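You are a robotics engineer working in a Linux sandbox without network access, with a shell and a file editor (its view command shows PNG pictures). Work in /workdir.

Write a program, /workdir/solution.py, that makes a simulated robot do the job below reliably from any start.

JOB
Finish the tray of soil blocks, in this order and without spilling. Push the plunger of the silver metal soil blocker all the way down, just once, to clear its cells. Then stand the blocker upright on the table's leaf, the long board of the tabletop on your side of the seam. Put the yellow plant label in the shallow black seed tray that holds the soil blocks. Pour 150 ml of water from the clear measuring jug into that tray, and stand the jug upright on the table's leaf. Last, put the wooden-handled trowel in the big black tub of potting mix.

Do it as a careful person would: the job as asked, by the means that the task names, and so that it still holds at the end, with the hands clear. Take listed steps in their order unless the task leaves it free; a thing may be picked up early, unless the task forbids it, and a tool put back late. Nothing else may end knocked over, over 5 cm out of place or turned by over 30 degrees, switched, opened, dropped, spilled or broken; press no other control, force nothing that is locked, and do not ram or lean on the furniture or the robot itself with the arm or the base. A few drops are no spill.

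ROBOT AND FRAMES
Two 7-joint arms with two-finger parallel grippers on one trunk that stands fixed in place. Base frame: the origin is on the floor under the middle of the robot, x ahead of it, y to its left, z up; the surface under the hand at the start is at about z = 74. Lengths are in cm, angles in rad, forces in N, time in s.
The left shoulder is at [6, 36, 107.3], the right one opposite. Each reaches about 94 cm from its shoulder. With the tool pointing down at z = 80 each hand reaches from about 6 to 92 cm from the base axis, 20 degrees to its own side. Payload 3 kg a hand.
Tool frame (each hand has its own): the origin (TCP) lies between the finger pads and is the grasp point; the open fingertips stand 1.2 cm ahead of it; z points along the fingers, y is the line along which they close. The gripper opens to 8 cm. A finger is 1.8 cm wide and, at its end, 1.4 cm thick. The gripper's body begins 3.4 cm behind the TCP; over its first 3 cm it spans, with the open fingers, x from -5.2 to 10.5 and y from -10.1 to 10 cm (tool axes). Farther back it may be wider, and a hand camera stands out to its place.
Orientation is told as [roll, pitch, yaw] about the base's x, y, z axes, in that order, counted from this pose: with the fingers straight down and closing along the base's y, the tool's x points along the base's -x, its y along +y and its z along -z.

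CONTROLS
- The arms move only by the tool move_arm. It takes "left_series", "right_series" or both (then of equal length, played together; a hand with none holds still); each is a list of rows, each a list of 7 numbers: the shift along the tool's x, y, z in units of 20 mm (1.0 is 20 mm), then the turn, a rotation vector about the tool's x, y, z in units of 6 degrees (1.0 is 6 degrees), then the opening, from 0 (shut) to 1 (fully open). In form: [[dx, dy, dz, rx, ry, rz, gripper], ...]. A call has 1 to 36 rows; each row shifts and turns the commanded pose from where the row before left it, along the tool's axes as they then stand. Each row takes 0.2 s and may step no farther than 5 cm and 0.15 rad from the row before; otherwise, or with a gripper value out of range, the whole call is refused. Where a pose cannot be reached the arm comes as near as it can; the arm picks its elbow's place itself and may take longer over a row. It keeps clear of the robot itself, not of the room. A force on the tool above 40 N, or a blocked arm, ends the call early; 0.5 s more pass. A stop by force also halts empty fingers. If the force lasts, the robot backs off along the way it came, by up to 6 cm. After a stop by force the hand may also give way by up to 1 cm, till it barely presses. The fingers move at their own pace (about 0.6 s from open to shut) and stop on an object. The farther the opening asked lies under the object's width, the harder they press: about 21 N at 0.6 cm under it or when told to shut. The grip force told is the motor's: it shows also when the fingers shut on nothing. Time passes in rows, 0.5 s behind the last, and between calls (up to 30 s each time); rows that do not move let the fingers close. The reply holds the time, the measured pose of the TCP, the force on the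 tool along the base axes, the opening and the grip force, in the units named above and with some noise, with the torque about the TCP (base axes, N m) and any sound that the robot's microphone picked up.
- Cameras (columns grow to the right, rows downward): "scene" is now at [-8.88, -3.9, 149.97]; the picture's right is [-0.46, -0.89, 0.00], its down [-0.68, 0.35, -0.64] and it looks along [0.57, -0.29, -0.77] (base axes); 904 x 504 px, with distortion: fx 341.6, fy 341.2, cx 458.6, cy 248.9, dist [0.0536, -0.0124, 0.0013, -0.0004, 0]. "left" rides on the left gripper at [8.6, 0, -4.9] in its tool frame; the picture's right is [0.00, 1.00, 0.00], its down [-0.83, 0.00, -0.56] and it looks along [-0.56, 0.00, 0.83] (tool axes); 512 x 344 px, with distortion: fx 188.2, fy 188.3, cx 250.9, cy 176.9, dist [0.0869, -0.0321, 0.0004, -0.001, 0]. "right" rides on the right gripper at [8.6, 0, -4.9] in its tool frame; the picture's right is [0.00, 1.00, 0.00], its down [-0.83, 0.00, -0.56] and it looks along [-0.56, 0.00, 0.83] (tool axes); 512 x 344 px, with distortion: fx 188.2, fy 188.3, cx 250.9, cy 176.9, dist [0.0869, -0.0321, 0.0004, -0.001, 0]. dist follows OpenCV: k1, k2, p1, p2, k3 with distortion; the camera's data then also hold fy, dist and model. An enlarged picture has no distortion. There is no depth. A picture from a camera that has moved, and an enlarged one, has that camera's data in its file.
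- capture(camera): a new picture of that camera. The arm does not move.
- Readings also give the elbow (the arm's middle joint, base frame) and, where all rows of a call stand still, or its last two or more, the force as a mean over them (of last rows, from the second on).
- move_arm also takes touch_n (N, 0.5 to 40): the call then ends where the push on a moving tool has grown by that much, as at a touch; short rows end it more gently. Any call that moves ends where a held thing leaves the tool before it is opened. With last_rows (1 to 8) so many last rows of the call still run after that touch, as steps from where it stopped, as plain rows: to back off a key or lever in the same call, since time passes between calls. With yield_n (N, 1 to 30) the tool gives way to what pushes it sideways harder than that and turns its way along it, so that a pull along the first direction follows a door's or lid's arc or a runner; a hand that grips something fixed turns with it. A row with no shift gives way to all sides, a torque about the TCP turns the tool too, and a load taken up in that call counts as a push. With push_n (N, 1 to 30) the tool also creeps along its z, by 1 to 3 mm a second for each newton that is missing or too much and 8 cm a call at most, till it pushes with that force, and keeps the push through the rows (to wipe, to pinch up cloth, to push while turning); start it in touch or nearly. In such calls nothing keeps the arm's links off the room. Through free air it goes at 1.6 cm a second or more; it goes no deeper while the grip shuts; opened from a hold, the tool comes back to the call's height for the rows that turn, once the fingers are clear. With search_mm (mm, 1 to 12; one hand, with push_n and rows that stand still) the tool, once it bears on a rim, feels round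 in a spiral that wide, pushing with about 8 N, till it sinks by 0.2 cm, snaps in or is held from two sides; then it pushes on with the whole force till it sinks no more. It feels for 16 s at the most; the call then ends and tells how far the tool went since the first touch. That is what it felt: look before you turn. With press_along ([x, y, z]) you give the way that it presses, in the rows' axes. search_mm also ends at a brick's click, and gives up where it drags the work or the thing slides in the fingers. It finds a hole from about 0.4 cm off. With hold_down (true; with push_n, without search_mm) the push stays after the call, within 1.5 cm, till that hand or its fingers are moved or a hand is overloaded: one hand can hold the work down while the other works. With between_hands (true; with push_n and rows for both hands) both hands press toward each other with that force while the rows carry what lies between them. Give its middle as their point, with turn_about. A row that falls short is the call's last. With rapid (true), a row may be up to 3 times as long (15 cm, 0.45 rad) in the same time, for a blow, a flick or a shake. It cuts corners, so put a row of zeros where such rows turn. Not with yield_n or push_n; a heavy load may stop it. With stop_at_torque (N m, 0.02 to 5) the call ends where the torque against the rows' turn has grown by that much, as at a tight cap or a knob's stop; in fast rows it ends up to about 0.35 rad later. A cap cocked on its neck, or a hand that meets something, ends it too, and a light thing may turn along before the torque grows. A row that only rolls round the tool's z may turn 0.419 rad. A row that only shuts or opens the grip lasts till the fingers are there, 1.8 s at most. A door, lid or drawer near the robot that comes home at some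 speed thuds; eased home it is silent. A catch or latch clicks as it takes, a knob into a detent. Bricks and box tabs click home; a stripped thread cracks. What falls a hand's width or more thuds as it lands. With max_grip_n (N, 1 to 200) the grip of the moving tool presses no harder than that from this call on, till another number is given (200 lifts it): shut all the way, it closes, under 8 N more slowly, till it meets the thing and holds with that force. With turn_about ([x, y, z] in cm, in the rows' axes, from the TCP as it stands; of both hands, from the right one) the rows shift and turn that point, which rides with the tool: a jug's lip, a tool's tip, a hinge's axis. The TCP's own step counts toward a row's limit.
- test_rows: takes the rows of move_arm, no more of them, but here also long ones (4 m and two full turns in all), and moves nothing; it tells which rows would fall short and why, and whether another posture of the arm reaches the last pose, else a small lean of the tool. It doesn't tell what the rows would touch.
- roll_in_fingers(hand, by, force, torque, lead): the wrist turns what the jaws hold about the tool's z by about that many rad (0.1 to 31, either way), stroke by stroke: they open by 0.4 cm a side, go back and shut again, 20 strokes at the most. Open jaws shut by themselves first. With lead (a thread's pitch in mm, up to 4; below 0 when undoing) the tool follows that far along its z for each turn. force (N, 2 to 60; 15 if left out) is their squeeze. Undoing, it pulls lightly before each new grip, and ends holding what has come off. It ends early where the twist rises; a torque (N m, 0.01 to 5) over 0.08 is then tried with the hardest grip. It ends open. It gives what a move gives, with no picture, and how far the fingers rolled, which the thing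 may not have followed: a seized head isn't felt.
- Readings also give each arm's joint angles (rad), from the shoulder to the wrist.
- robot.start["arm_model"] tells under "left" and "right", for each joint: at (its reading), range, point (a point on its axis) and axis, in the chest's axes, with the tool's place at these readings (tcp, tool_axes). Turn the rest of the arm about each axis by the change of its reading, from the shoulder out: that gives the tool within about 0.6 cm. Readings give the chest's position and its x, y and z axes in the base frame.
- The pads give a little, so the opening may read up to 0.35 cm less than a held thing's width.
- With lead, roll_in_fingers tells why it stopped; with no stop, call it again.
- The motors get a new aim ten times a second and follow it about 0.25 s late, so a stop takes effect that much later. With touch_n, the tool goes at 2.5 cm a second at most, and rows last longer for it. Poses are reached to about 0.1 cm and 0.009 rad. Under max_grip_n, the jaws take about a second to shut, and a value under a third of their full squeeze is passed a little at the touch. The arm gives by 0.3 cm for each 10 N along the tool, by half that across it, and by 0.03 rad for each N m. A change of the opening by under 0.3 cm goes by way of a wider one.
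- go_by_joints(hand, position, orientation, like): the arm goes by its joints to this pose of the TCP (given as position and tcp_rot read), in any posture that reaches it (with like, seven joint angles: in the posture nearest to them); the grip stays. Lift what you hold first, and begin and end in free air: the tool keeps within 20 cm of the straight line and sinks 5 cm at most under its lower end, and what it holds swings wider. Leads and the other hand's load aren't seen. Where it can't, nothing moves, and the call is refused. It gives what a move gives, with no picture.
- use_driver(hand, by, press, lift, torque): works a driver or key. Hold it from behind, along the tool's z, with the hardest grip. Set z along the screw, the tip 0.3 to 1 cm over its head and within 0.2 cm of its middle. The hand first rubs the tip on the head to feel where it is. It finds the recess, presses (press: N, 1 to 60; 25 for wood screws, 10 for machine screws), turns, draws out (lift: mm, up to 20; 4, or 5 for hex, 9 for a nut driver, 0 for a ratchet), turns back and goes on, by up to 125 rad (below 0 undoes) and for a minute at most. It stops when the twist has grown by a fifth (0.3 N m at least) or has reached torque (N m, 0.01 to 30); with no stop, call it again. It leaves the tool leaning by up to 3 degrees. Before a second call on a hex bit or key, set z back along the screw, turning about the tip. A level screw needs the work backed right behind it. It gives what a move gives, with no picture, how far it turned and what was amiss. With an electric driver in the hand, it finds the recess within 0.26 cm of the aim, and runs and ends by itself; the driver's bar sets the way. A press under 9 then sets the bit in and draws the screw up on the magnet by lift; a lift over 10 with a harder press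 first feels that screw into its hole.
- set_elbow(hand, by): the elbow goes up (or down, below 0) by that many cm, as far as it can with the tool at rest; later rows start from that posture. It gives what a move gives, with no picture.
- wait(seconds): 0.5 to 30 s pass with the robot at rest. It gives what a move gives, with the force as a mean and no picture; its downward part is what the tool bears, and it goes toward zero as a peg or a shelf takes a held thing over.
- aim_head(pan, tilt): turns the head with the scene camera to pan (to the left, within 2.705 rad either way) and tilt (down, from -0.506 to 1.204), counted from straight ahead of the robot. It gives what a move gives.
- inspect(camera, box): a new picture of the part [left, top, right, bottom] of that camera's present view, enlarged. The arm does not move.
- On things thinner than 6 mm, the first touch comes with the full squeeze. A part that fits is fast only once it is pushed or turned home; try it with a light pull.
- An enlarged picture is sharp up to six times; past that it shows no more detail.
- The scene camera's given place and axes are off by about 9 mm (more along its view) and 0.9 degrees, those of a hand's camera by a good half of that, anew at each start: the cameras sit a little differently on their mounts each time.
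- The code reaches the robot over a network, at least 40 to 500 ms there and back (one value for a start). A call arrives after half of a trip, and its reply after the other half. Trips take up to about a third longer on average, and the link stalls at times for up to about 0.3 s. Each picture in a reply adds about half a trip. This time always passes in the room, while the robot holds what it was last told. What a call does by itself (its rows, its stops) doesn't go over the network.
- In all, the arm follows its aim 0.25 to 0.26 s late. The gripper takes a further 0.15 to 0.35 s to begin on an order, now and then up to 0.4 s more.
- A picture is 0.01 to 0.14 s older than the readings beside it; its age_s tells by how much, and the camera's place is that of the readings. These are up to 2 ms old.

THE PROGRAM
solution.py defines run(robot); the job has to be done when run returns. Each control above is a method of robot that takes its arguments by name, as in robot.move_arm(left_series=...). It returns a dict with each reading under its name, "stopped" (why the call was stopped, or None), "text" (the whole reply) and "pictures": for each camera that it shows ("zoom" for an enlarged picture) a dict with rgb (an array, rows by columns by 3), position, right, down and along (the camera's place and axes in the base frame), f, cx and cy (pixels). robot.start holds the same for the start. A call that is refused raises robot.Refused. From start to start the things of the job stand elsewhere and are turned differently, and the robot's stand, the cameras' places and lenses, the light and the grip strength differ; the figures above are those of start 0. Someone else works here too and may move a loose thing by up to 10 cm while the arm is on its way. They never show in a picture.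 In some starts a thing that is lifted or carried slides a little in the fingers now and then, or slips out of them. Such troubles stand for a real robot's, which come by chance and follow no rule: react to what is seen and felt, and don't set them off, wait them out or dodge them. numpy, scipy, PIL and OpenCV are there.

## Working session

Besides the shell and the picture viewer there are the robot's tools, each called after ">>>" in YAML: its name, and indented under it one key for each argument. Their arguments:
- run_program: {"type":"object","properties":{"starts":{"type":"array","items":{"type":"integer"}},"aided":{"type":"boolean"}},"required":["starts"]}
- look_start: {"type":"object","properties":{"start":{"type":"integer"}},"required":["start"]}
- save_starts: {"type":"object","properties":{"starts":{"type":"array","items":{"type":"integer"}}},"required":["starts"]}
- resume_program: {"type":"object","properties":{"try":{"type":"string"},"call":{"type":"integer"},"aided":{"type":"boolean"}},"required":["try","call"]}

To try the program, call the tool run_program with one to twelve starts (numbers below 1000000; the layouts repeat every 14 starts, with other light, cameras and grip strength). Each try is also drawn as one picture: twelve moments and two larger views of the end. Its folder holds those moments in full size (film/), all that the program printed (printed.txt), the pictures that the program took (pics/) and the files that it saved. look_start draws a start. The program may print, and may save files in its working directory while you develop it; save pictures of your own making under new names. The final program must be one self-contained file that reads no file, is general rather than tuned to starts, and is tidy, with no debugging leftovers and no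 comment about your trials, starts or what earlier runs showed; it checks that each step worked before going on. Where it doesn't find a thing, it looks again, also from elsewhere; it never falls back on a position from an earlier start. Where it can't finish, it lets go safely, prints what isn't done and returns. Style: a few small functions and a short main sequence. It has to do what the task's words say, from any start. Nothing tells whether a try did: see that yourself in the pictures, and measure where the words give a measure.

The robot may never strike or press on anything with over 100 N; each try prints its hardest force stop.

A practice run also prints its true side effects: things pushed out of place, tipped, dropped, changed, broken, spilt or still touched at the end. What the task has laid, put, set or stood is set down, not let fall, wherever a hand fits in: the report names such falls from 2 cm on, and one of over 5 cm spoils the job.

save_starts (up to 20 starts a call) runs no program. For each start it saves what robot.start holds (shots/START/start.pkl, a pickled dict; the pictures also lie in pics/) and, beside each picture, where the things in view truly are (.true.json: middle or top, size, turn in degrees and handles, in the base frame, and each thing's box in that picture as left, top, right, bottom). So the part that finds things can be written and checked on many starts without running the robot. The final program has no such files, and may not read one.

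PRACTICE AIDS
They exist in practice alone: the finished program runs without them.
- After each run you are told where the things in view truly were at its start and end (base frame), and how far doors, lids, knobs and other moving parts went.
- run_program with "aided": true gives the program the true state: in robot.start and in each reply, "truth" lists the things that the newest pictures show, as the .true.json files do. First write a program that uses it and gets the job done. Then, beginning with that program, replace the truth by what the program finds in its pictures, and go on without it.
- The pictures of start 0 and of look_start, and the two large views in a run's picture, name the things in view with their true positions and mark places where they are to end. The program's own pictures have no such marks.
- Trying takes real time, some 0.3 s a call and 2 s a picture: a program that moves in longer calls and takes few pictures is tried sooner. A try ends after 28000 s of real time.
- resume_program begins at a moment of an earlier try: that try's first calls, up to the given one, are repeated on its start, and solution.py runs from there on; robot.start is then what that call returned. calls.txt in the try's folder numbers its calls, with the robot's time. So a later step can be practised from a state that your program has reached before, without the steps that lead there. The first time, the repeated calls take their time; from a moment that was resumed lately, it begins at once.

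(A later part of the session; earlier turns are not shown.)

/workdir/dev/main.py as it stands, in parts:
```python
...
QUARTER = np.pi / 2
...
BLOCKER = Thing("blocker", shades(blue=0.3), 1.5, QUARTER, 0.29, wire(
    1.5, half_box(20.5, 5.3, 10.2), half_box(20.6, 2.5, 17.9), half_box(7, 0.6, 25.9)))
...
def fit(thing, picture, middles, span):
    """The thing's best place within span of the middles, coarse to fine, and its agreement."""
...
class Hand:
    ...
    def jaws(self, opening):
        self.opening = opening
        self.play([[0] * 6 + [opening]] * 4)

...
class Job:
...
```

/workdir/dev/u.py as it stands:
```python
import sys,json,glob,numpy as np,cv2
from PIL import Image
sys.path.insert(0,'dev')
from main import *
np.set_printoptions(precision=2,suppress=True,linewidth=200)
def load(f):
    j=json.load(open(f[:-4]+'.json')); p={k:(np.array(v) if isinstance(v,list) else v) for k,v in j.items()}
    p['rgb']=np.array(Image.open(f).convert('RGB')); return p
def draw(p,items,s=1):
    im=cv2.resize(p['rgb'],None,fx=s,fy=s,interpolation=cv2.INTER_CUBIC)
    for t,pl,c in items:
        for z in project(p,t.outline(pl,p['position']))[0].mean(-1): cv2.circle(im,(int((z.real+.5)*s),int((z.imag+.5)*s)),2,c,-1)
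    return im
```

>>> run_program:
  starts: [180,181,182,183,184,185,186,187,188,190,191,192]

```text
start 180: the program ran to its end; ended at 640 s after 174 calls; force stops 0; side effects: none; picture: runs/040_start180/film.png
truly, at the start (base frame, cm): soil blocker plunger middle [69.4, 11.8, 85.1], slid to -0.0 (shut 0.0, open 5.3); soil blocker middle [69.3, 11.8, 83.2], turned -180.0 degrees; table leaf top [35.0, 30.0, 74.0], turned 180.0 degrees; plant label middle [47.3, 40.0, 74.1], turned -150.0 degrees; seed tray middle [81.3, 11.0, 77.2], turned 176.0 degrees; measuring jug middle [31.1, 8.3, 81.2], turned -95.0 degrees; garden trowel middle [33.1, -24.7, 74.6], turned -90.0 degrees; mixing tub middle [79.9, -24.5, 81.8], turned 178.0 degrees
truly, at the end (base frame, cm): soil blocker plunger middle [34.9, 74.9, 84.7], slid to -0.0 (shut 0.0, open 5.3); soil blocker middle [34.9, 74.9, 82.7], turned -179.0 degrees; table leaf top [35.0, 30.0, 74.0], turned 180.0 degrees; seed tray middle [81.3, 11.0, 77.2], turned 176.0 degrees; measuring jug middle [36.9, 46.3, 81.2], turned 33.0 degrees; garden trowel middle [68.5, -23.9, 82.9], turned -93.0 degrees; mixing tub middle [79.9, -24.5, 81.8], turned 178.0 degrees
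truly, parts that move: soil blocker plunger slides from 0 (shut) to 53 (open) mm: -0 at the start, -0 to 53 on the way, -0 at the end
Poured 143 ml.
All done.

start 181: the program ran to its end; ended at 447 s after 413 calls; force stops 0; side effects: none; picture: runs/040_start181/film.png
truly, at the start (base frame, cm): soil blocker plunger middle [74.4, 6.8, 85.1], slid to -0.0 (shut 0.0, open 5.3); soil blocker middle [74.3, 6.8, 83.2], turned -180.0 degrees; table leaf top [40.0, 25.0, 74.0], turned 180.0 degrees; plant label middle [32.2, 24.1, 74.1], turned -178.0 degrees; seed tray middle [86.3, 6.0, 77.2], turned 176.0 degrees; measuring jug middle [37.5, -7.7, 81.2], turned 29.0 degrees; garden trowel middle [38.1, -29.7, 74.6], turned -90.0 degrees; mixing tub middle [84.9, -29.5, 81.8], turned 178.0 degrees
truly, at the end (base frame, cm): soil blocker plunger middle [75.2, 3.7, 85.1], slid to -0.0 (shut 0.0, open 5.3); soil blocker middle [75.1, 3.7, 83.2], turned 170.0 degrees; table leaf top [40.0, 25.0, 74.0], turned 180.0 degrees; plant label middle [32.2, 24.1, 74.1], turned -178.0 degrees; seed tray middle [86.3, 6.0, 77.2], turned 176.0 degrees; measuring jug middle [37.5, -7.7, 81.2], turned 29.0 degrees; garden trowel middle [38.1, -29.7, 74.6], turned -90.0 degrees; mixing tub middle [84.9, -29.5, 81.8], turned 178.0 degrees
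truly, parts that move: soil blocker plunger slides from 0 (shut) to 53 (open) mm: -0 at the start, -0 to 53 on the way, -0 at the end
stand_blocker: the blocker is caught on a finger
stand_blocker: no arm can make the move with the blocker
stand_blocker: no arm can make the move with the blocker
stand_blocker: no arm can make the move with the blocker
stand_blocker: no arm can make the move with the blocker
stand_blocker: no arm can make the move with the blocker
stand_blocker: no arm can make the move with the blocker
stand_blocker: no arm can make the move with the blocker
stand_blocker: no arm can make the move with the blocker
stand_blocker: no arm can make the move with the blocker
Not done: stand_blocker, lay_label, water_tray, lay_trowel

start 182: the program ran to its end; ended at 764 s after 201 calls; force stops 0; side effects: none; picture: runs/040_start182/film.png
truly, at the start (base frame, cm): soil blocker plunger middle [69.4, 1.8, 85.1], slid to -0.0 (shut 0.0, open 5.3); soil blocker middle [69.3, 1.8, 83.2], turned -180.0 degrees; table leaf top [35.0, 20.0, 74.0], turned 180.0 degrees; plant label middle [27.6, 17.9, 74.1], turned -97.0 degrees; seed tray middle [81.3, 1.0, 77.2], turned 176.0 degrees; measuring jug middle [35.0, -6.6, 81.2], turned -108.0 degrees; garden trowel middle [33.1, -34.7, 74.6], turned -90.0 degrees; mixing tub middle [79.9, -34.5, 81.8], turned 178.0 degrees
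truly, at the end (base frame, cm): soil blocker plunger middle [34.4, 64.4, 84.7], slid to -0.0 (shut 0.0, open 5.3); soil blocker middle [34.3, 64.4, 82.7], turned 180.0 degrees; table leaf top [35.0, 20.0, 74.0], turned 180.0 degrees; seed tray middle [81.3, 1.0, 77.2], turned 176.0 degrees; measuring jug middle [35.9, 11.4, 81.2], turned 34.0 degrees; garden trowel middle [70.9, -34.3, 83.0], turned -92.0 degrees; mixing tub middle [79.9, -34.5, 81.8], turned 178.0 degrees
truly, parts that move: soil blocker plunger slides from 0 (shut) to 53 (open) mm: -0 at the start, -0 to 53 on the way, -0 at the end
Poured 155 ml.
All done.

start 183: the program ran to its end; ended at 635 s after 193 calls; force stops 1, the hardest at 40 N; side effects: none; picture: runs/040_start183/film.png
truly, at the start (base frame, cm): soil blocker plunger middle [74.4, 6.8, 85.1], slid to -0.0 (shut 0.0, open 5.3); soil blocker middle [74.3, 6.8, 83.2], turned -180.0 degrees; table leaf top [40.0, 25.0, 74.0], turned 180.0 degrees; plant label middle [43.2, 42.0, 74.1], turned 59.0 degrees; seed tray middle [86.3, 6.0, 77.2], turned 176.0 degrees; measuring jug middle [32.8, -16.0, 81.2], turned 171.0 degrees; garden trowel middle [38.1, -29.7, 74.6], turned -90.0 degrees; mixing tub middle [84.9, -29.5, 81.8], turned 178.0 degrees
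truly, at the end (base frame, cm): soil blocker plunger middle [39.6, 69.5, 84.7], slid to -0.0 (shut 0.0, open 5.3); soil blocker middle [39.6, 69.5, 82.7], turned -179.0 degrees; table leaf top [40.0, 25.0, 74.0], turned 180.0 degrees; seed tray middle [86.3, 6.0, 77.2], turned 176.0 degrees; measuring jug middle [41.7, 41.1, 81.2], turned 32.0 degrees; garden trowel middle [75.7, -29.6, 83.0], turned -121.0 degrees; mixing tub middle [84.9, -29.5, 81.8], turned 178.0 degrees
truly, parts that move: soil blocker plunger slides from 0 (shut) to 53 (open) mm: -0 at the start, -0 to 53 on the way, -0 at the end
Poured 151 ml.
lay_trowel: the trowel is no longer under the fingers
All done.

start 184: the program ran to its end; ended at 741 s after 205 calls; force stops 2, the hardest at 40 N; side effects: none; picture: runs/040_start184/film.png
truly, at the start (base frame, cm): soil blocker plunger middle [74.4, 11.8, 85.1], slid to -0.0 (shut 0.0, open 5.3); soil blocker middle [74.3, 11.8, 83.2], turned -180.0 degrees; table leaf top [40.0, 30.0, 74.0], turned 180.0 degrees; plant label middle [42.5, 42.6, 74.1], turned -55.0 degrees; seed tray middle [86.3, 11.0, 77.2], turned 176.0 degrees; measuring jug middle [33.1, -7.5, 81.2], turned 0.0 degrees; garden trowel middle [38.1, -24.7, 74.6], turned -90.0 degrees; mixing tub middle [84.9, -24.5, 81.8], turned 178.0 degrees
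truly, at the end (base frame, cm): soil blocker plunger middle [39.9, 74.4, 84.7], slid to -0.0 (shut 0.0, open 5.3); soil blocker middle [39.8, 74.4, 82.7], turned -180.0 degrees; table leaf top [40.0, 30.0, 74.0], turned 180.0 degrees; seed tray middle [86.3, 11.0, 77.2], turned 176.0 degrees; measuring jug middle [41.5, 45.8, 81.2], turned 32.0 degrees; garden trowel middle [75.8, -24.3, 83.0], turned -121.0 degrees; mixing tub middle [84.9, -24.5, 81.8], turned 178.0 degrees
truly, parts that move: soil blocker plunger slides from 0 (shut) to 53 (open) mm: -0 at the start, -0 to 53 on the way, -0 at the end
Poured 155 ml.
lay_trowel: the trowel is no longer under the fingers
lay_trowel: the trowel is no longer under the fingers
All done.

start 185: the program ran to its end; ended at 802 s after 220 calls; force stops 0; side effects: none; picture: runs/040_start185/film.png
truly, at the start (base frame, cm): soil blocker plunger middle [69.4, 11.8, 85.1], slid to -0.0 (shut 0.0, open 5.3); soil blocker middle [69.3, 11.8, 83.2], turned -180.0 degrees; table leaf top [35.0, 30.0, 74.0], turned 180.0 degrees; plant label middle [31.2, 12.2, 74.1], turned -89.0 degrees; seed tray middle [81.3, 11.0, 77.2], turned 176.0 degrees; measuring jug middle [28.9, -9.2, 81.2], turned -40.0 degrees; garden trowel middle [33.1, -24.7, 74.6], turned -90.0 degrees; mixing tub middle [79.9, -24.5, 81.8], turned 178.0 degrees
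truly, at the end (base frame, cm): soil blocker plunger middle [34.7, 74.3, 84.7], slid to -0.0 (shut 0.0, open 5.3); soil blocker middle [34.6, 74.3, 82.7], turned -180.0 degrees; table leaf top [35.0, 30.0, 74.0], turned 180.0 degrees; plant label middle [67.4, 8.1, 74.5], turned -95.0 degrees; seed tray middle [81.4, 11.0, 77.2], turned 176.0 degrees; measuring jug middle [36.5, 45.6, 81.2], turned 40.0 degrees; garden trowel middle [70.4, -24.3, 82.9], turned -92.0 degrees; mixing tub middle [79.9, -24.5, 81.8], turned 178.0 degrees
truly, parts that move: soil blocker plunger slides from 0 (shut) to 53 (open) mm: -0 at the start, -0 to 53 on the way, -0 at the end
water_tray: the jug slipped out
Poured 158 ml.
lay_trowel: the trowel is no longer under the fingers
All done.

start 186: the program ran to its end; ended at 652 s after 185 calls; force stops 0; side effects: none; picture: runs/040_start186/film.png
truly, at the start (base frame, cm): soil blocker plunger middle [69.4, 11.8, 85.1], slid to -0.0 (shut 0.0, open 5.3); soil blocker middle [69.3, 11.8, 83.2], turned -180.0 degrees; table leaf top [35.0, 30.0, 74.0], turned 180.0 degrees; plant label middle [39.9, 41.8, 74.1], turned 127.0 degrees; seed tray middle [81.3, 11.0, 77.2], turned 176.0 degrees; measuring jug middle [32.5, 14.4, 81.2], turned 21.0 degrees; garden trowel middle [33.1, -24.7, 74.6], turned -90.0 degrees; mixing tub middle [79.9, -24.5, 81.8], turned 178.0 degrees
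truly, at the end (base frame, cm): soil blocker plunger middle [34.8, 74.3, 84.7], slid to -0.0 (shut 0.0, open 5.3); soil blocker middle [34.8, 74.3, 82.7], turned -180.0 degrees; table leaf top [35.0, 30.0, 74.0], turned 180.0 degrees; seed tray middle [81.4, 11.0, 77.2], turned 176.0 degrees; measuring jug middle [36.0, 45.4, 81.2], turned 34.0 degrees; garden trowel middle [70.2, -24.9, 82.9], turned -93.0 degrees; mixing tub middle [79.9, -24.5, 81.8], turned 178.0 degrees
truly, parts that move: soil blocker plunger slides from 0 (shut) to 53 (open) mm: -0 at the start, -0 to 53 on the way, -0 at the end
Poured 155 ml.
All done.

start 187: the program ran to its end; ended at 50 s after 72 calls; force stops 0; side effects: none; picture: runs/040_start187/film.png
truly, at the start (base frame, cm): soil blocker plunger middle [74.4, 6.8, 85.1], slid to -0.0 (shut 0.0, open 5.3); soil blocker middle [74.3, 6.8, 83.2], turned -180.0 degrees; table leaf top [40.0, 25.0, 74.0], turned -180.0 degrees; plant label middle [37.6, 27.0, 74.1], turned 118.0 degrees; seed tray middle [86.3, 6.0, 77.2], turned 176.0 degrees; measuring jug middle [33.0, 1.7, 81.2], turned 143.0 degrees; garden trowel middle [38.1, -29.7, 74.6], turned -90.0 degrees; mixing tub middle [84.9, -29.5, 81.8], turned 178.0 degrees
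truly, at the end (base frame, cm): soil blocker plunger middle [74.4, 6.8, 85.1], slid to -0.0 (shut 0.0, open 5.3); soil blocker middle [74.3, 6.8, 83.2], turned -180.0 degrees; table leaf top [40.0, 25.0, 74.0], turned -180.0 degrees; plant label middle [37.6, 27.0, 74.1], turned 118.0 degrees; seed tray middle [86.3, 6.0, 77.2], turned 176.0 degrees; measuring jug middle [33.0, 1.7, 81.2], turned 143.0 degrees; garden trowel middle [38.1, -29.7, 74.6], turned -90.0 degrees; mixing tub middle [84.9, -29.5, 81.8], turned 178.0 degrees
truly, parts that move: soil blocker plunger slides from 0 (shut) to 53 (open) mm: -0 at the start, -0 to -0 on the way, -0 at the end
clear_blocker: no arm can make the move with the blocker
clear_blocker: no arm can make the move with the blocker
clear_blocker: no arm can make the move with the blocker
clear_blocker: no arm can make the move with the blocker
clear_blocker: no arm can make the move with the blocker
clear_blocker: no arm can make the move with the blocker
clear_blocker: no arm can make the move with the blocker
clear_blocker: no arm can make the move with the blocker
clear_blocker: no arm can make the move with the blocker
clear_blocker: no arm can make the move with the blocker
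Not done: clear_blocker, stand_blocker, lay_label, water_tray, lay_trowel

start 188: the program ran to its end; ended at 656 s after 192 calls; force stops 0; side effects: none; picture: runs/040_start188/film.png
truly, at the start (base frame, cm): soil blocker plunger middle [74.4, 11.8, 85.1], slid to -0.0 (shut 0.0, open 5.3); soil blocker middle [74.3, 11.8, 83.2], turned -180.0 degrees; table leaf top [40.0, 30.0, 74.0], turned 180.0 degrees; plant label middle [35.2, 43.9, 74.1], turned -9.0 degrees; seed tray middle [86.3, 11.0, 77.2], turned 176.0 degrees; measuring jug middle [36.0, 1.4, 81.2], turned 68.0 degrees; garden trowel middle [38.1, -24.7, 74.6], turned -90.0 degrees; mixing tub middle [84.9, -24.5, 81.8], turned 178.0 degrees
truly, at the end (base frame, cm): soil blocker plunger middle [39.3, 74.6, 84.7], slid to -0.0 (shut 0.0, open 5.3); soil blocker middle [39.3, 74.6, 82.7], turned 180.0 degrees; table leaf top [40.0, 30.0, 74.0], turned 180.0 degrees; seed tray middle [86.3, 11.0, 77.2], turned 176.0 degrees; measuring jug middle [40.5, 45.6, 81.2], turned 32.0 degrees; garden trowel middle [75.6, -24.6, 83.0], turned -93.0 degrees; mixing tub middle [84.9, -24.5, 81.8], turned 178.0 degrees
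truly, parts that move: soil blocker plunger slides from 0 (shut) to 53 (open) mm: -0 at the start, -0 to 53 on the way, -0 at the end
Poured 153 ml.
All done.

start 190: the program ran to its end; ended at 629 s after 191 calls; force stops 1, the hardest at 40 N; side effects: none; picture: runs/040_start190/film.png
truly, at the start (base frame, cm): soil blocker plunger middle [69.4, 6.8, 85.1], slid to -0.0 (shut 0.0, open 5.3); soil blocker middle [69.3, 6.8, 83.2], turned -180.0 degrees; table leaf top [35.0, 25.0, 74.0], turned 180.0 degrees; plant label middle [36.8, 38.7, 74.1], turned -80.0 degrees; seed tray middle [81.3, 6.0, 77.2], turned 176.0 degrees; measuring jug middle [28.8, -15.7, 81.2], turned 98.0 degrees; garden trowel middle [33.1, -29.7, 74.6], turned -90.0 degrees; mixing tub middle [79.9, -29.5, 81.8], turned 178.0 degrees
truly, at the end (base frame, cm): soil blocker plunger middle [34.4, 69.8, 84.7], slid to -0.0 (shut 0.0, open 5.3); soil blocker middle [34.4, 69.8, 82.7], turned 180.0 degrees; table leaf top [35.0, 25.0, 74.0], turned 180.0 degrees; plant label middle [67.6, 3.3, 74.5], turned -95.0 degrees; seed tray middle [81.3, 6.0, 77.2], turned 176.0 degrees; measuring jug middle [35.4, 40.9, 81.2], turned 35.0 degrees; garden trowel middle [70.7, -29.3, 83.0], turned -91.0 degrees; mixing tub middle [79.9, -29.5, 81.8], turned 178.0 degrees
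truly, parts that move: soil blocker plunger slides from 0 (shut) to 53 (open) mm: -0 at the start, -0 to 53 on the way, -0 at the end
Poured 150 ml.
All done.

start 191: the program ran to its end; ended at 639 s after 177 calls; force stops 1, the hardest at 40 N; side effects: none; picture: runs/040_start191/film.png
truly, at the start (base frame, cm): soil blocker plunger middle [69.4, 11.8, 85.1], slid to -0.0 (shut 0.0, open 5.3); soil blocker middle [69.3, 11.8, 83.2], turned -180.0 degrees; table leaf top [35.0, 30.0, 74.0], turned 180.0 degrees; plant label middle [42.2, 26.1, 74.1], turned -116.0 degrees; seed tray middle [81.3, 11.0, 77.2], turned 176.0 degrees; measuring jug middle [32.4, -8.9, 81.2], turned -59.0 degrees; garden trowel middle [33.1, -24.7, 74.6], turned -90.0 degrees; mixing tub middle [79.9, -24.5, 81.8], turned 178.0 degrees
truly, at the end (base frame, cm): soil blocker plunger middle [34.6, 74.5, 84.7], slid to -0.0 (shut 0.0, open 5.3); soil blocker middle [34.5, 74.5, 82.7], turned -180.0 degrees; table leaf top [35.0, 30.0, 74.0], turned 180.0 degrees; seed tray middle [81.3, 11.0, 77.2], turned 176.0 degrees; measuring jug middle [36.2, 45.8, 81.2], turned 34.0 degrees; garden trowel middle [70.8, -24.5, 83.0], turned -92.0 degrees; mixing tub middle [79.9, -24.5, 81.8], turned 178.0 degrees
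truly, parts that move: soil blocker plunger slides from 0 (shut) to 53 (open) mm: -0 at the start, -0 to 53 on the way, -0 at the end
Poured 162 ml.
All done.

start 192: the program ran to its end; ended at 680 s after 174 calls; force stops 0; side effects: none; picture: runs/040_start192/film.png
truly, at the start (base frame, cm): soil blocker plunger middle [69.4, 16.8, 85.1], slid to -0.0 (shut 0.0, open 5.3); soil blocker middle [69.3, 16.8, 83.2], turned -180.0 degrees; table leaf top [35.0, 35.0, 74.0], turned 180.0 degrees; plant label middle [36.5, 47.3, 74.1], turned -179.0 degrees; seed tray middle [81.3, 16.0, 77.2], turned 176.0 degrees; measuring jug middle [27.6, 7.2, 81.2], turned -103.0 degrees; garden trowel middle [33.1, -19.7, 74.6], turned -90.0 degrees; mixing tub middle [79.9, -19.5, 81.8], turned 178.0 degrees
truly, at the end (base frame, cm): soil blocker plunger middle [34.6, 80.0, 84.7], slid to -0.0 (shut 0.0, open 5.3); soil blocker middle [34.6, 80.0, 82.7], turned 180.0 degrees; table leaf top [35.0, 35.0, 74.0], turned 180.0 degrees; seed tray middle [81.3, 16.0, 77.2], turned 176.0 degrees; measuring jug middle [36.3, 51.4, 81.2], turned 32.0 degrees; garden trowel middle [70.8, -19.3, 83.0], turned -91.0 degrees; mixing tub middle [79.9, -19.5, 81.8], turned 178.0 degrees
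truly, parts that move: soil blocker plunger slides from 0 (shut) to 53 (open) mm: -0 at the start, -0 to 53 on the way, -0 at the end
Poured 151 ml.
All done.
```

```bash
cd /workdir && for r in 187 181; do sed -n 1,75p runs/040_start$r/calls.txt | sed 's/ s / /' | tr '\n' ';'; echo; ls runs/040_start$r/pics/*.png | xargs -n1 basename | tr '\n' ' '; echo; done
```

```text
1 2.9 move_arm;2 4.0 go_by_joints;3 6.6 move_arm;4 7.4 go_by_joints;5 7.5 capture;6 8.0 capture;7 9.7 aim_head;8 9.8 capture;9 23.3 move_arm;10 23.4 capture;11 27.1 move_arm;12 28.0 go_by_joints;13 29.0 aim_head;14 29.1 capture;15 29.9 test_rows;16 30.0 test_rows;17 30.1 test_rows;18 30.2 test_rows;19 31.3 aim_head;20 31.4 capture;21 32.1 test_rows;22 32.2 test_rows;23 32.3 test_rows;24 32.4 test_rows;25 33.5 aim_head;26 33.5 capture;27 34.3 test_rows;28 34.4 test_rows;29 34.5 test_rows;30 34.5 test_rows;31 35.6 aim_head;32 35.7 capture;33 36.5 test_rows;34 36.6 test_rows;35 36.7 test_rows;36 36.8 test_rows;37 37.9 aim_head;38 37.9 capture;39 38.7 test_rows;40 38.8 test_rows;41 38.8 test_rows;42 38.9 test_rows;43 40.0 aim_head;44 40.1 capture;45 40.9 test_rows;46 40.9 test_rows;47 41.0 test_rows;48 41.1 test_rows;49 42.2 aim_head;50 42.3 capture;51 43.0 test_rows;52 43.1 test_rows;53 43.2 test_rows;54 43.3 test_rows;55 44.4 aim_head;56 44.4 capture;57 45.2 test_rows;58 45.3 test_rows;59 45.4 test_rows;60 45.5 test_rows;61 46.5 aim_head;62 46.7 capture;63 47.5 test_rows;64 47.5 test_rows;65 47.6 test_rows;66 47.7 test_rows;67 48.8 aim_head;68 48.9 capture;69 49.6 test_rows;70 49.6 test_rows;71 49.7 test_rows;72 49.8 test_rows;
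000_left.png 000_right.png 000_scene.png 006_left.png 007_right.png 009_scene.png 012_left.png 017_scene.png 023_scene.png 029_scene.png 035_scene.png 041_scene.png 047_scene.png 053_scene.png 059_scene.png 065_scene.png 071_scene.png 
1 3.3 move_arm;2 4.7 go_by_joints;3 8.2 move_arm;4 9.5 go_by_joints;5 9.8 capture;6 10.7 capture;7 13.0 aim_head;8 13.4 capture;9 27.0 move_arm;10 27.3 capture;11 31.3 move_arm;12 32.4 go_by_joints;13 33.8 aim_head;14 34.1 capture;15 35.3 test_rows;16 41.2 move_arm;17 41.6 capture;18 42.6 test_rows;19 43.8 move_arm;20 46.1 move_arm;21 53.4 move_arm;22 53.7 capture;23 57.0 move_arm;24 59.5 move_arm;25 63.8 move_arm;26 68.1 move_arm;27 71.6 move_arm;28 73.8 move_arm;29 74.2 capture;30 80.6 move_arm;31 81.8 go_by_joints;32 83.2 aim_head;33 83.6 capture;34 84.8 test_rows;35 90.7 move_arm;36 91.1 capture;37 92.1 test_rows;38 93.4 move_arm;39 101.5 move_arm;40 109.6 move_arm;41 109.9 capture;42 112.4 move_arm;43 114.7 move_arm;44 116.7 move_arm;45 117.1 test_rows;46 125.2 move_arm;47 128.0 move_arm;48 130.8 move_arm;49 135.9 move_arm;50 138.6 move_arm;51 140.6 move_arm;52 142.9 move_arm;53 145.5 move_arm;54 147.6 move_arm;55 149.8 move_arm;56 151.5 move_arm;57 154.0 move_arm;58 156.2 move_arm;59 157.9 move_arm;60 160.9 move_arm;61 163.2 move_arm;62 164.9 move_arm;63 173.0 move_arm;64 179.0 move_arm;65 185.4 move_arm;66 187.4 move_arm;67 189.5 move_arm;68 191.8 move_arm;69 193.9 move_arm;70 195.9 move_arm;71 197.6 move_arm;72 199.4 move_arm;73 199.9 capture;74 206.2 move_arm;75 207.4 go_by_joints;
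000_left.png 000_right.png 000_scene.png 006_left.png 007_right.png 009_scene.png 012_left.png 017_scene.png 021_left.png 027_left.png 037_left.png 042_scene.png 046_left.png 053_left.png 094_left.png 099_scene.png 134_left.png 139_scene.png 174_left.png 179_scene.png 214_left.png 218_scene.png 253_left.png 257_scene.png 292_left.png 296_scene.png 330_left.png 335_scene.png 369_left.png 374_scene.png 408_left.png 413_scene.png 
```

View /workdir/runs/040_start181/film.png

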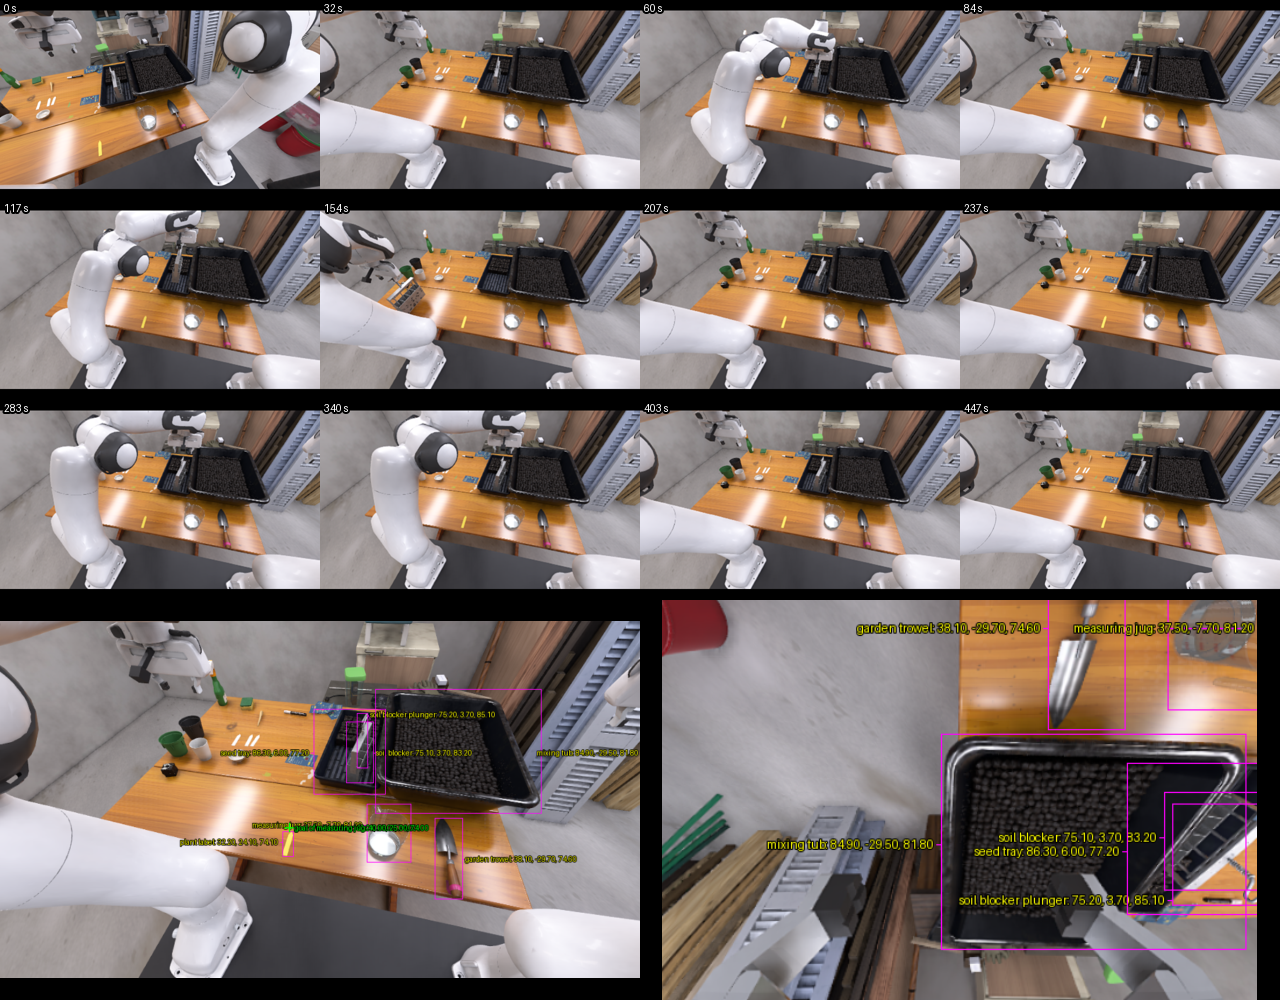

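View /workdir/runs/040_start187/film.png

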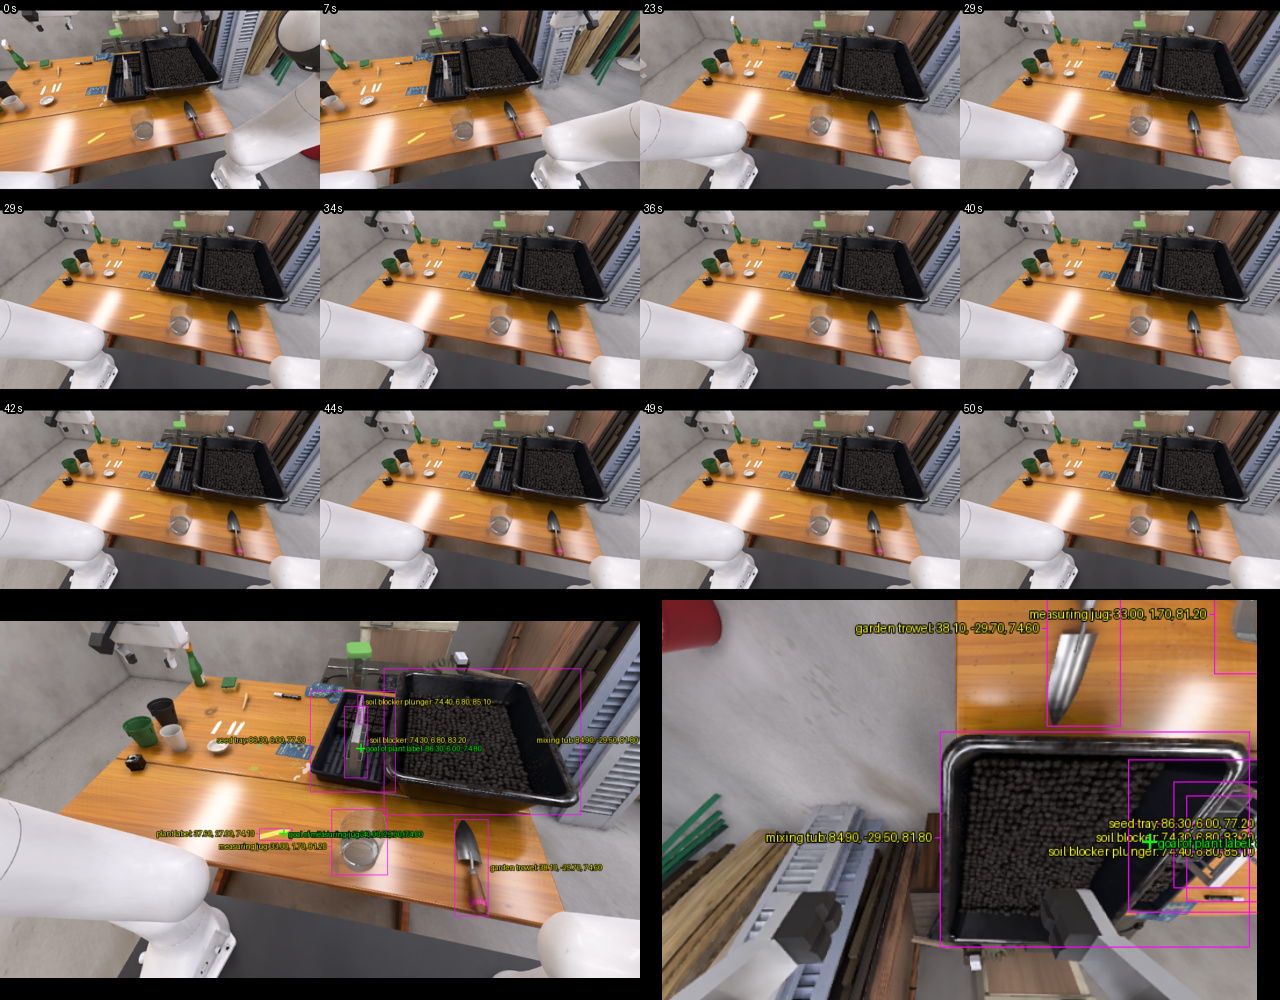

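```bash
cd /workdir && ls runs/040_start181/film; cat > dev/r3.py <<'E'
import sys
sys.path.insert(0,'dev')
from u import *
for run in ('040_start187','040_start181','040_start183'):
    p=load(f'runs/{run}/pics/017_scene.png')
    pl,s=fit(BLOCKER,p,[np.array([80,6,74,0.])],(18,12,0,QUARTER))
    print(run,pl,s,np.linalg.norm(pl[:2]-[6,36]))
E
python3 dev/r3.py; python3 - <<'E'
from PIL import Image
import glob
fs=sorted(glob.glob('/workdir/runs/040_start181/film/*.png'))
f=[x for x in fs if '154' in x or '05' in x.split('/')[-1][:3]][0]; im=Image.open(f).convert('RGB'); print(f,im.size)
w,h=im.size
a=im.crop((int(.05*w),int(.2*h),int(.45*w),int(.7*h))).resize((1024,720),Image.LANCZOS)
M=Image.new('RGB',(1536,720)); M.paste(a,(0,0))
M.paste(Image.open('/workdir/runs/040_start181/pics/053_left.png'),(1024,0))
M.paste(Image.open('/workdir/runs/040_start183/pics/067_left.png'),(1024,350))
M.save('/tmp/m.png')
E
```

```text
00_0s.png
01_32s.png
02_60s.png
03_84s.png
04_117s.png
05_154s.png
06_207s.png
07_237s.png
08_283s.png
09_340s.png
10_403s.png
11_447s.png
040_start187 [78.03  7.36 74.    0.01] 0.416472 77.51636014769333
040_start181 [76.81  6.52 74.    0.01] 0.40074027 76.7055331787375
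040_start183 [73.44  5.86 74.    0.  ] 0.42241323 73.86659177351017
/workdir/runs/040_start181/film/05_154s.png (640, 400)
```

View /tmp/m.png

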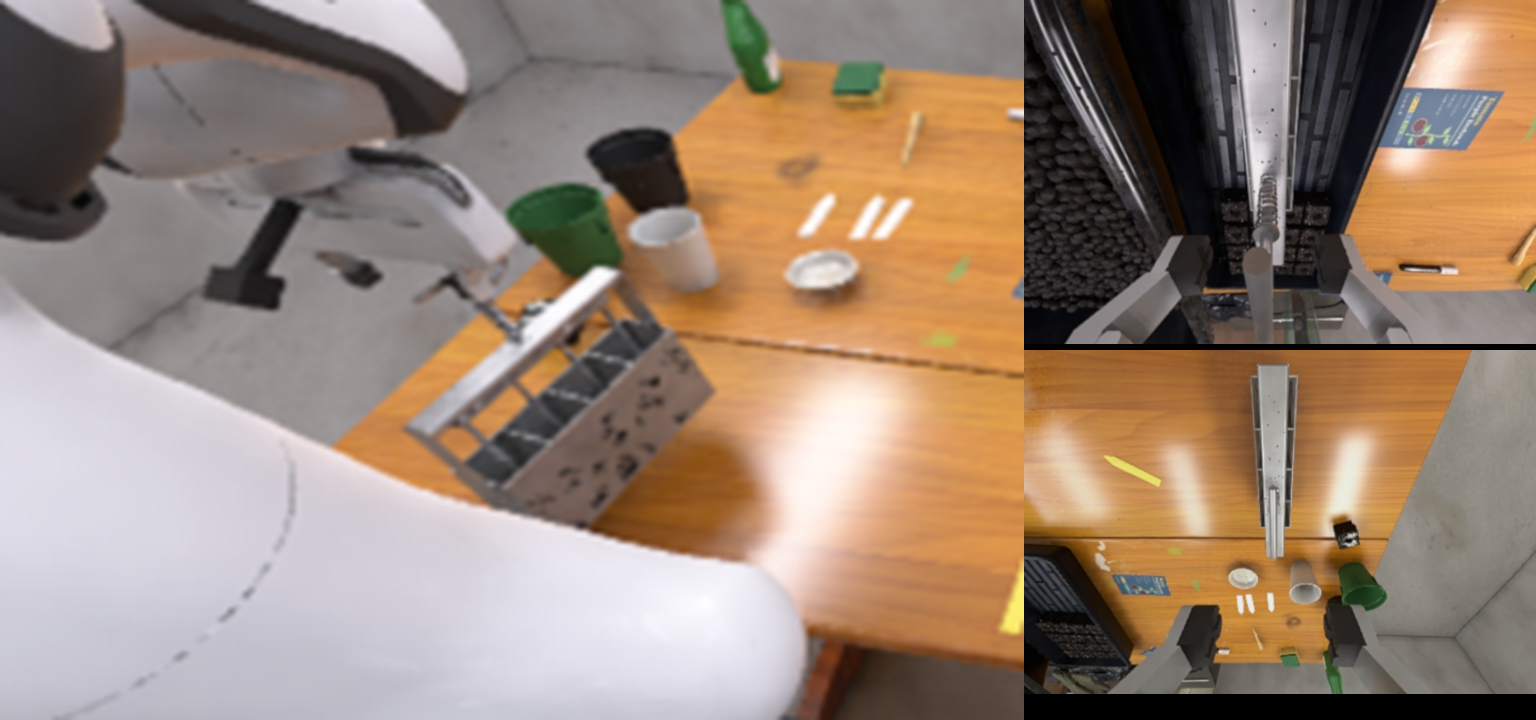

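```bash
cd /workdir && cat dev/hook.py; cat dev/e18.py | head -30; grep -l "caught" runs/*/printed.txt; cat > dev/e19.py <<'E'

def run(robot):
    robot=Spy(robot); job=Job(robot); h=job.hands[0]; h.opening=0
    print(h.pose,h.gap,h.squeeze,h.weight)
    robot.inspect(camera='left',box=[150,190,360,344]); robot.capture(camera='left')
    h.jaws(0.25); h.load(1); robot.inspect(camera='left',box=[150,190,360,344]); robot.capture(camera='left')
    h.jaws(0.6); h.load(1); robot.inspect(camera='left',box=[110,150,400,344]); robot.capture(camera='left')
E
./mke e19
```

```text
np.set_printoptions(precision=2,suppress=True,linewidth=200)
_run,_fit,_choose,_attempt,_stp=run,fit,choose,attempt,still_to_pour
_N={'leaf':'table leaf','tray':'seed tray','tub':'mixing tub','blocker':'soil blocker','label':'plant label','jug':'measuring jug','trowel':'garden trowel'}
def _true(n):
    t=SPY.T.get(_N.get(n))
    if not t: return None
    c=np.array((t.get('centre') or t['top'])[:2]); y=np.radians(t['yaw'])
    if n=='jug': c=c-1.7*heading(y)
    if n=='leaf': c=c+[2.25,-2]
    if n=='trowel': y+=np.pi/2
    return np.r_[c,74,y]
FITS=[]
def fit(thing,picture,middles,span):
    import sys
    t0=_tm.process_time(); p,s=_fit(thing,picture,middles,span); t=_true(thing.name); per=2*np.pi if thing.name in('jug','trowel') else np.pi
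    e=None if t is None else np.r_[p[:2]-t[:2],np.degrees((p[3]-t[3]+per/2)%per-per/2)]
    who=sys._getframe(1).f_code.co_name+'/'+sys._getframe(2).f_code.co_name
    SPY.out('FIT',who,thing.name,p,'q %.2f'%s,'err',e,'%.1fs'%(_tm.process_time()-t0))
    FITS.append(dict(who=who,name=thing.name,place=p,score=s,true=t,err=e,pic={k:v for k,v in picture.items() if k!='rgb'},idx=len(SPY.log)-2,middles=middles,span=span)); _pk.dump(FITS,open('fits.pkl','wb'))
    return p,s
def choose(job,plans):
    thing=plans[0][1].thing
    t0=_tm.process_time(); h,g,r=_choose(job,plans)
    O=np.concatenate([o.outline(p).reshape(-1,3) for o,p in job.places.items() if o not in (thing,LEAF,'robot')])
    SPY.out('CHOSE',thing.name,'clr %.1f'%(5-np.sqrt(2*max(crowding(O,p) for p in r))),len(plans),h.side,'turn %.2f lean %.2f'%(g.turn,g.lean),r[0],r[-1],'r',[int(h.polar(p)[0]) for p in r],'tw',[round(float(h.polar(p)[5]),1) for p in (r[0],r[-1])],'%.1fs'%(_tm.process_time()-t0))
    return h,g,r
def attempt(job,step):
    SPY.out('STEP',step.__name__)
    def s(job):
        try: step(job)
        except Exception as e: SPY.out('TROUBLE',repr(e)); raise
    s.__name__=step.__name__
    return _attempt(job,s)
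def still_to_pour(job,hand,sec):
    v=_stp(job,hand,sec); SPY.out('LACK %.1f tilt %.1f full %.3f'%(v,np.degrees(hand.pose[3]),job.full_weight)); return v
def run(robot):
    global SPY
    SPY=Spy(robot); _run(SPY)
def run(robot):
    global SPY
    SPY=Spy(robot); job=Job(SPY); L,R=job.hands; L.posture=[0.257, -0.051, 0.084, 1.799, 0.003, 1.391, 0.339]
    if 3<L.gap<6:
        L.opening=0; L.move(at_height(L.pose,89.9),np.r_[41.5,-3,89.9,0,0,-1.75],pace=.3)
    L.jaws(.8); L.move(raised(L.pose,10),pace=.3); L.jaws(1)
    def jug(job):
        find_afresh(job,JUG); put(job,take_jug(job),LEAF,ways_to_leaf_middle)
    attempt(job,get_ready); attempt(job,jug); withdraw(job)
runs/040_start181/printed.txt
```

>>> resume_program:
  try: "040_start181"
  call: 47
  aided: true

```text
start 181: the program ran to its end; ended at 140 s after 10 calls; force stops 0; side effects: blocker plunger is still touched; picture: runs/041_start181/film.png
truly, at the start (base frame, cm): soil blocker plunger middle [74.4, 6.8, 85.1], slid to -0.0 (shut 0.0, open 5.3); soil blocker middle [74.3, 6.8, 83.2], turned -180.0 degrees; table leaf top [40.0, 25.0, 74.0], turned 180.0 degrees; plant label middle [32.2, 24.1, 74.1], turned -178.0 degrees; seed tray middle [86.3, 6.0, 77.2], turned 176.0 degrees; measuring jug middle [37.5, -7.7, 81.2], turned 29.0 degrees; garden trowel middle [38.1, -29.7, 74.6], turned -90.0 degrees; mixing tub middle [84.9, -29.5, 81.8], turned 178.0 degrees
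truly, at the end (base frame, cm): soil blocker plunger middle [49.9, 62.0, 94.2], slid to -0.0 (shut 0.0, open 5.3); soil blocker middle [49.9, 62.0, 92.2], turned 178.0 degrees; table leaf top [40.0, 25.0, 74.0], turned 180.0 degrees; plant label middle [32.2, 24.1, 74.1], turned -178.0 degrees; seed tray middle [86.3, 6.0, 77.2], turned 176.0 degrees; measuring jug middle [37.5, -7.7, 81.2], turned 29.0 degrees; garden trowel middle [38.1, -29.7, 74.6], turned -90.0 degrees; mixing tub middle [84.9, -29.5, 81.8], turned 178.0 degrees; vermiculite cup middle [70.0, 77.0, 78.3], turned 180.0 degrees; mouldy soil block middle [57.0, 86.0, 76.1], turned -160.0 degrees; seed dish middle [72.0, 61.0, 75.3], turned 180.0 degrees
truly, parts that move: soil blocker plunger slides from 0 (shut) to 53 (open) mm: -0 at the start, -0 to 53 on the way, -0 at the end
[ 49.15  64.72 108.46  -0.     0.     0.  ] 0.01 30.2 6.3
```

```bash
cd /workdir && cut -c1-260 runs/041_start181/spy.txt; ls runs/041_start181/pics/*.png; python3 - <<'E'
from PIL import Image
import glob
fs=[f for f in sorted(glob.glob('/workdir/runs/041_start181/pics/*.png')) if 'scene' not in f and 'right' not in f][-6:]
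M=Image.new('RGB',(1536,760))
for k,f in enumerate(fs):
    im=Image.open(f).convert('RGB'); im.thumbnail((512,380)); M.paste(im,(k//2*512,k%2*380))
M.save('/tmp/m.png')
E
```

```text
  #3 move l 131.6 [49.23, 64.67, 108.27] [-0.002, 0.005, -0.002] [0.08, 0.09, -6.55] gap 2.0 0.0 q [-0.1, -0.1, -0.5, 2.1, -0.1, 1.1, -0.5] 
      TRUE soil blocker [49.9, 63.6, 92.5] 178.0 3
  #4 wait l 133.5 [49.23, 64.67, 108.27] [-0.002, 0.005, -0.002] [-0.01, 0.12, -6.79] gap 2.0 0.1 q [-0.1, -0.1, -0.5, 2.1, -0.1, 1.1, -0.5] 
  #7 move l 137.1 [49.26, 64.67, 108.05] [0.003, 0.007, -0.002] [0.05, -0.29, -6.61] gap 4.78 0.0 q [-0.1, -0.1, -0.5, 2.1, -0.1, 1.1, -0.5] 
      TRUE soil blocker [49.9, 62.0, 92.2] 178.0 2
  #8 wait l 139.0 [49.26, 64.67, 108.05] [0.003, 0.007, -0.002] [-0.03, -0.2, -6.5] gap 4.78 0.1 q [-0.1, -0.1, -0.5, 2.1, -0.1, 1.1, -0.5] 
runs/041_start181/pics/064_zoom.png
runs/041_start181/pics/065_left.png
runs/041_start181/pics/069_zoom.png
runs/041_start181/pics/070_left.png
runs/041_start181/pics/073_zoom.png
runs/041_start181/pics/074_left.png
```

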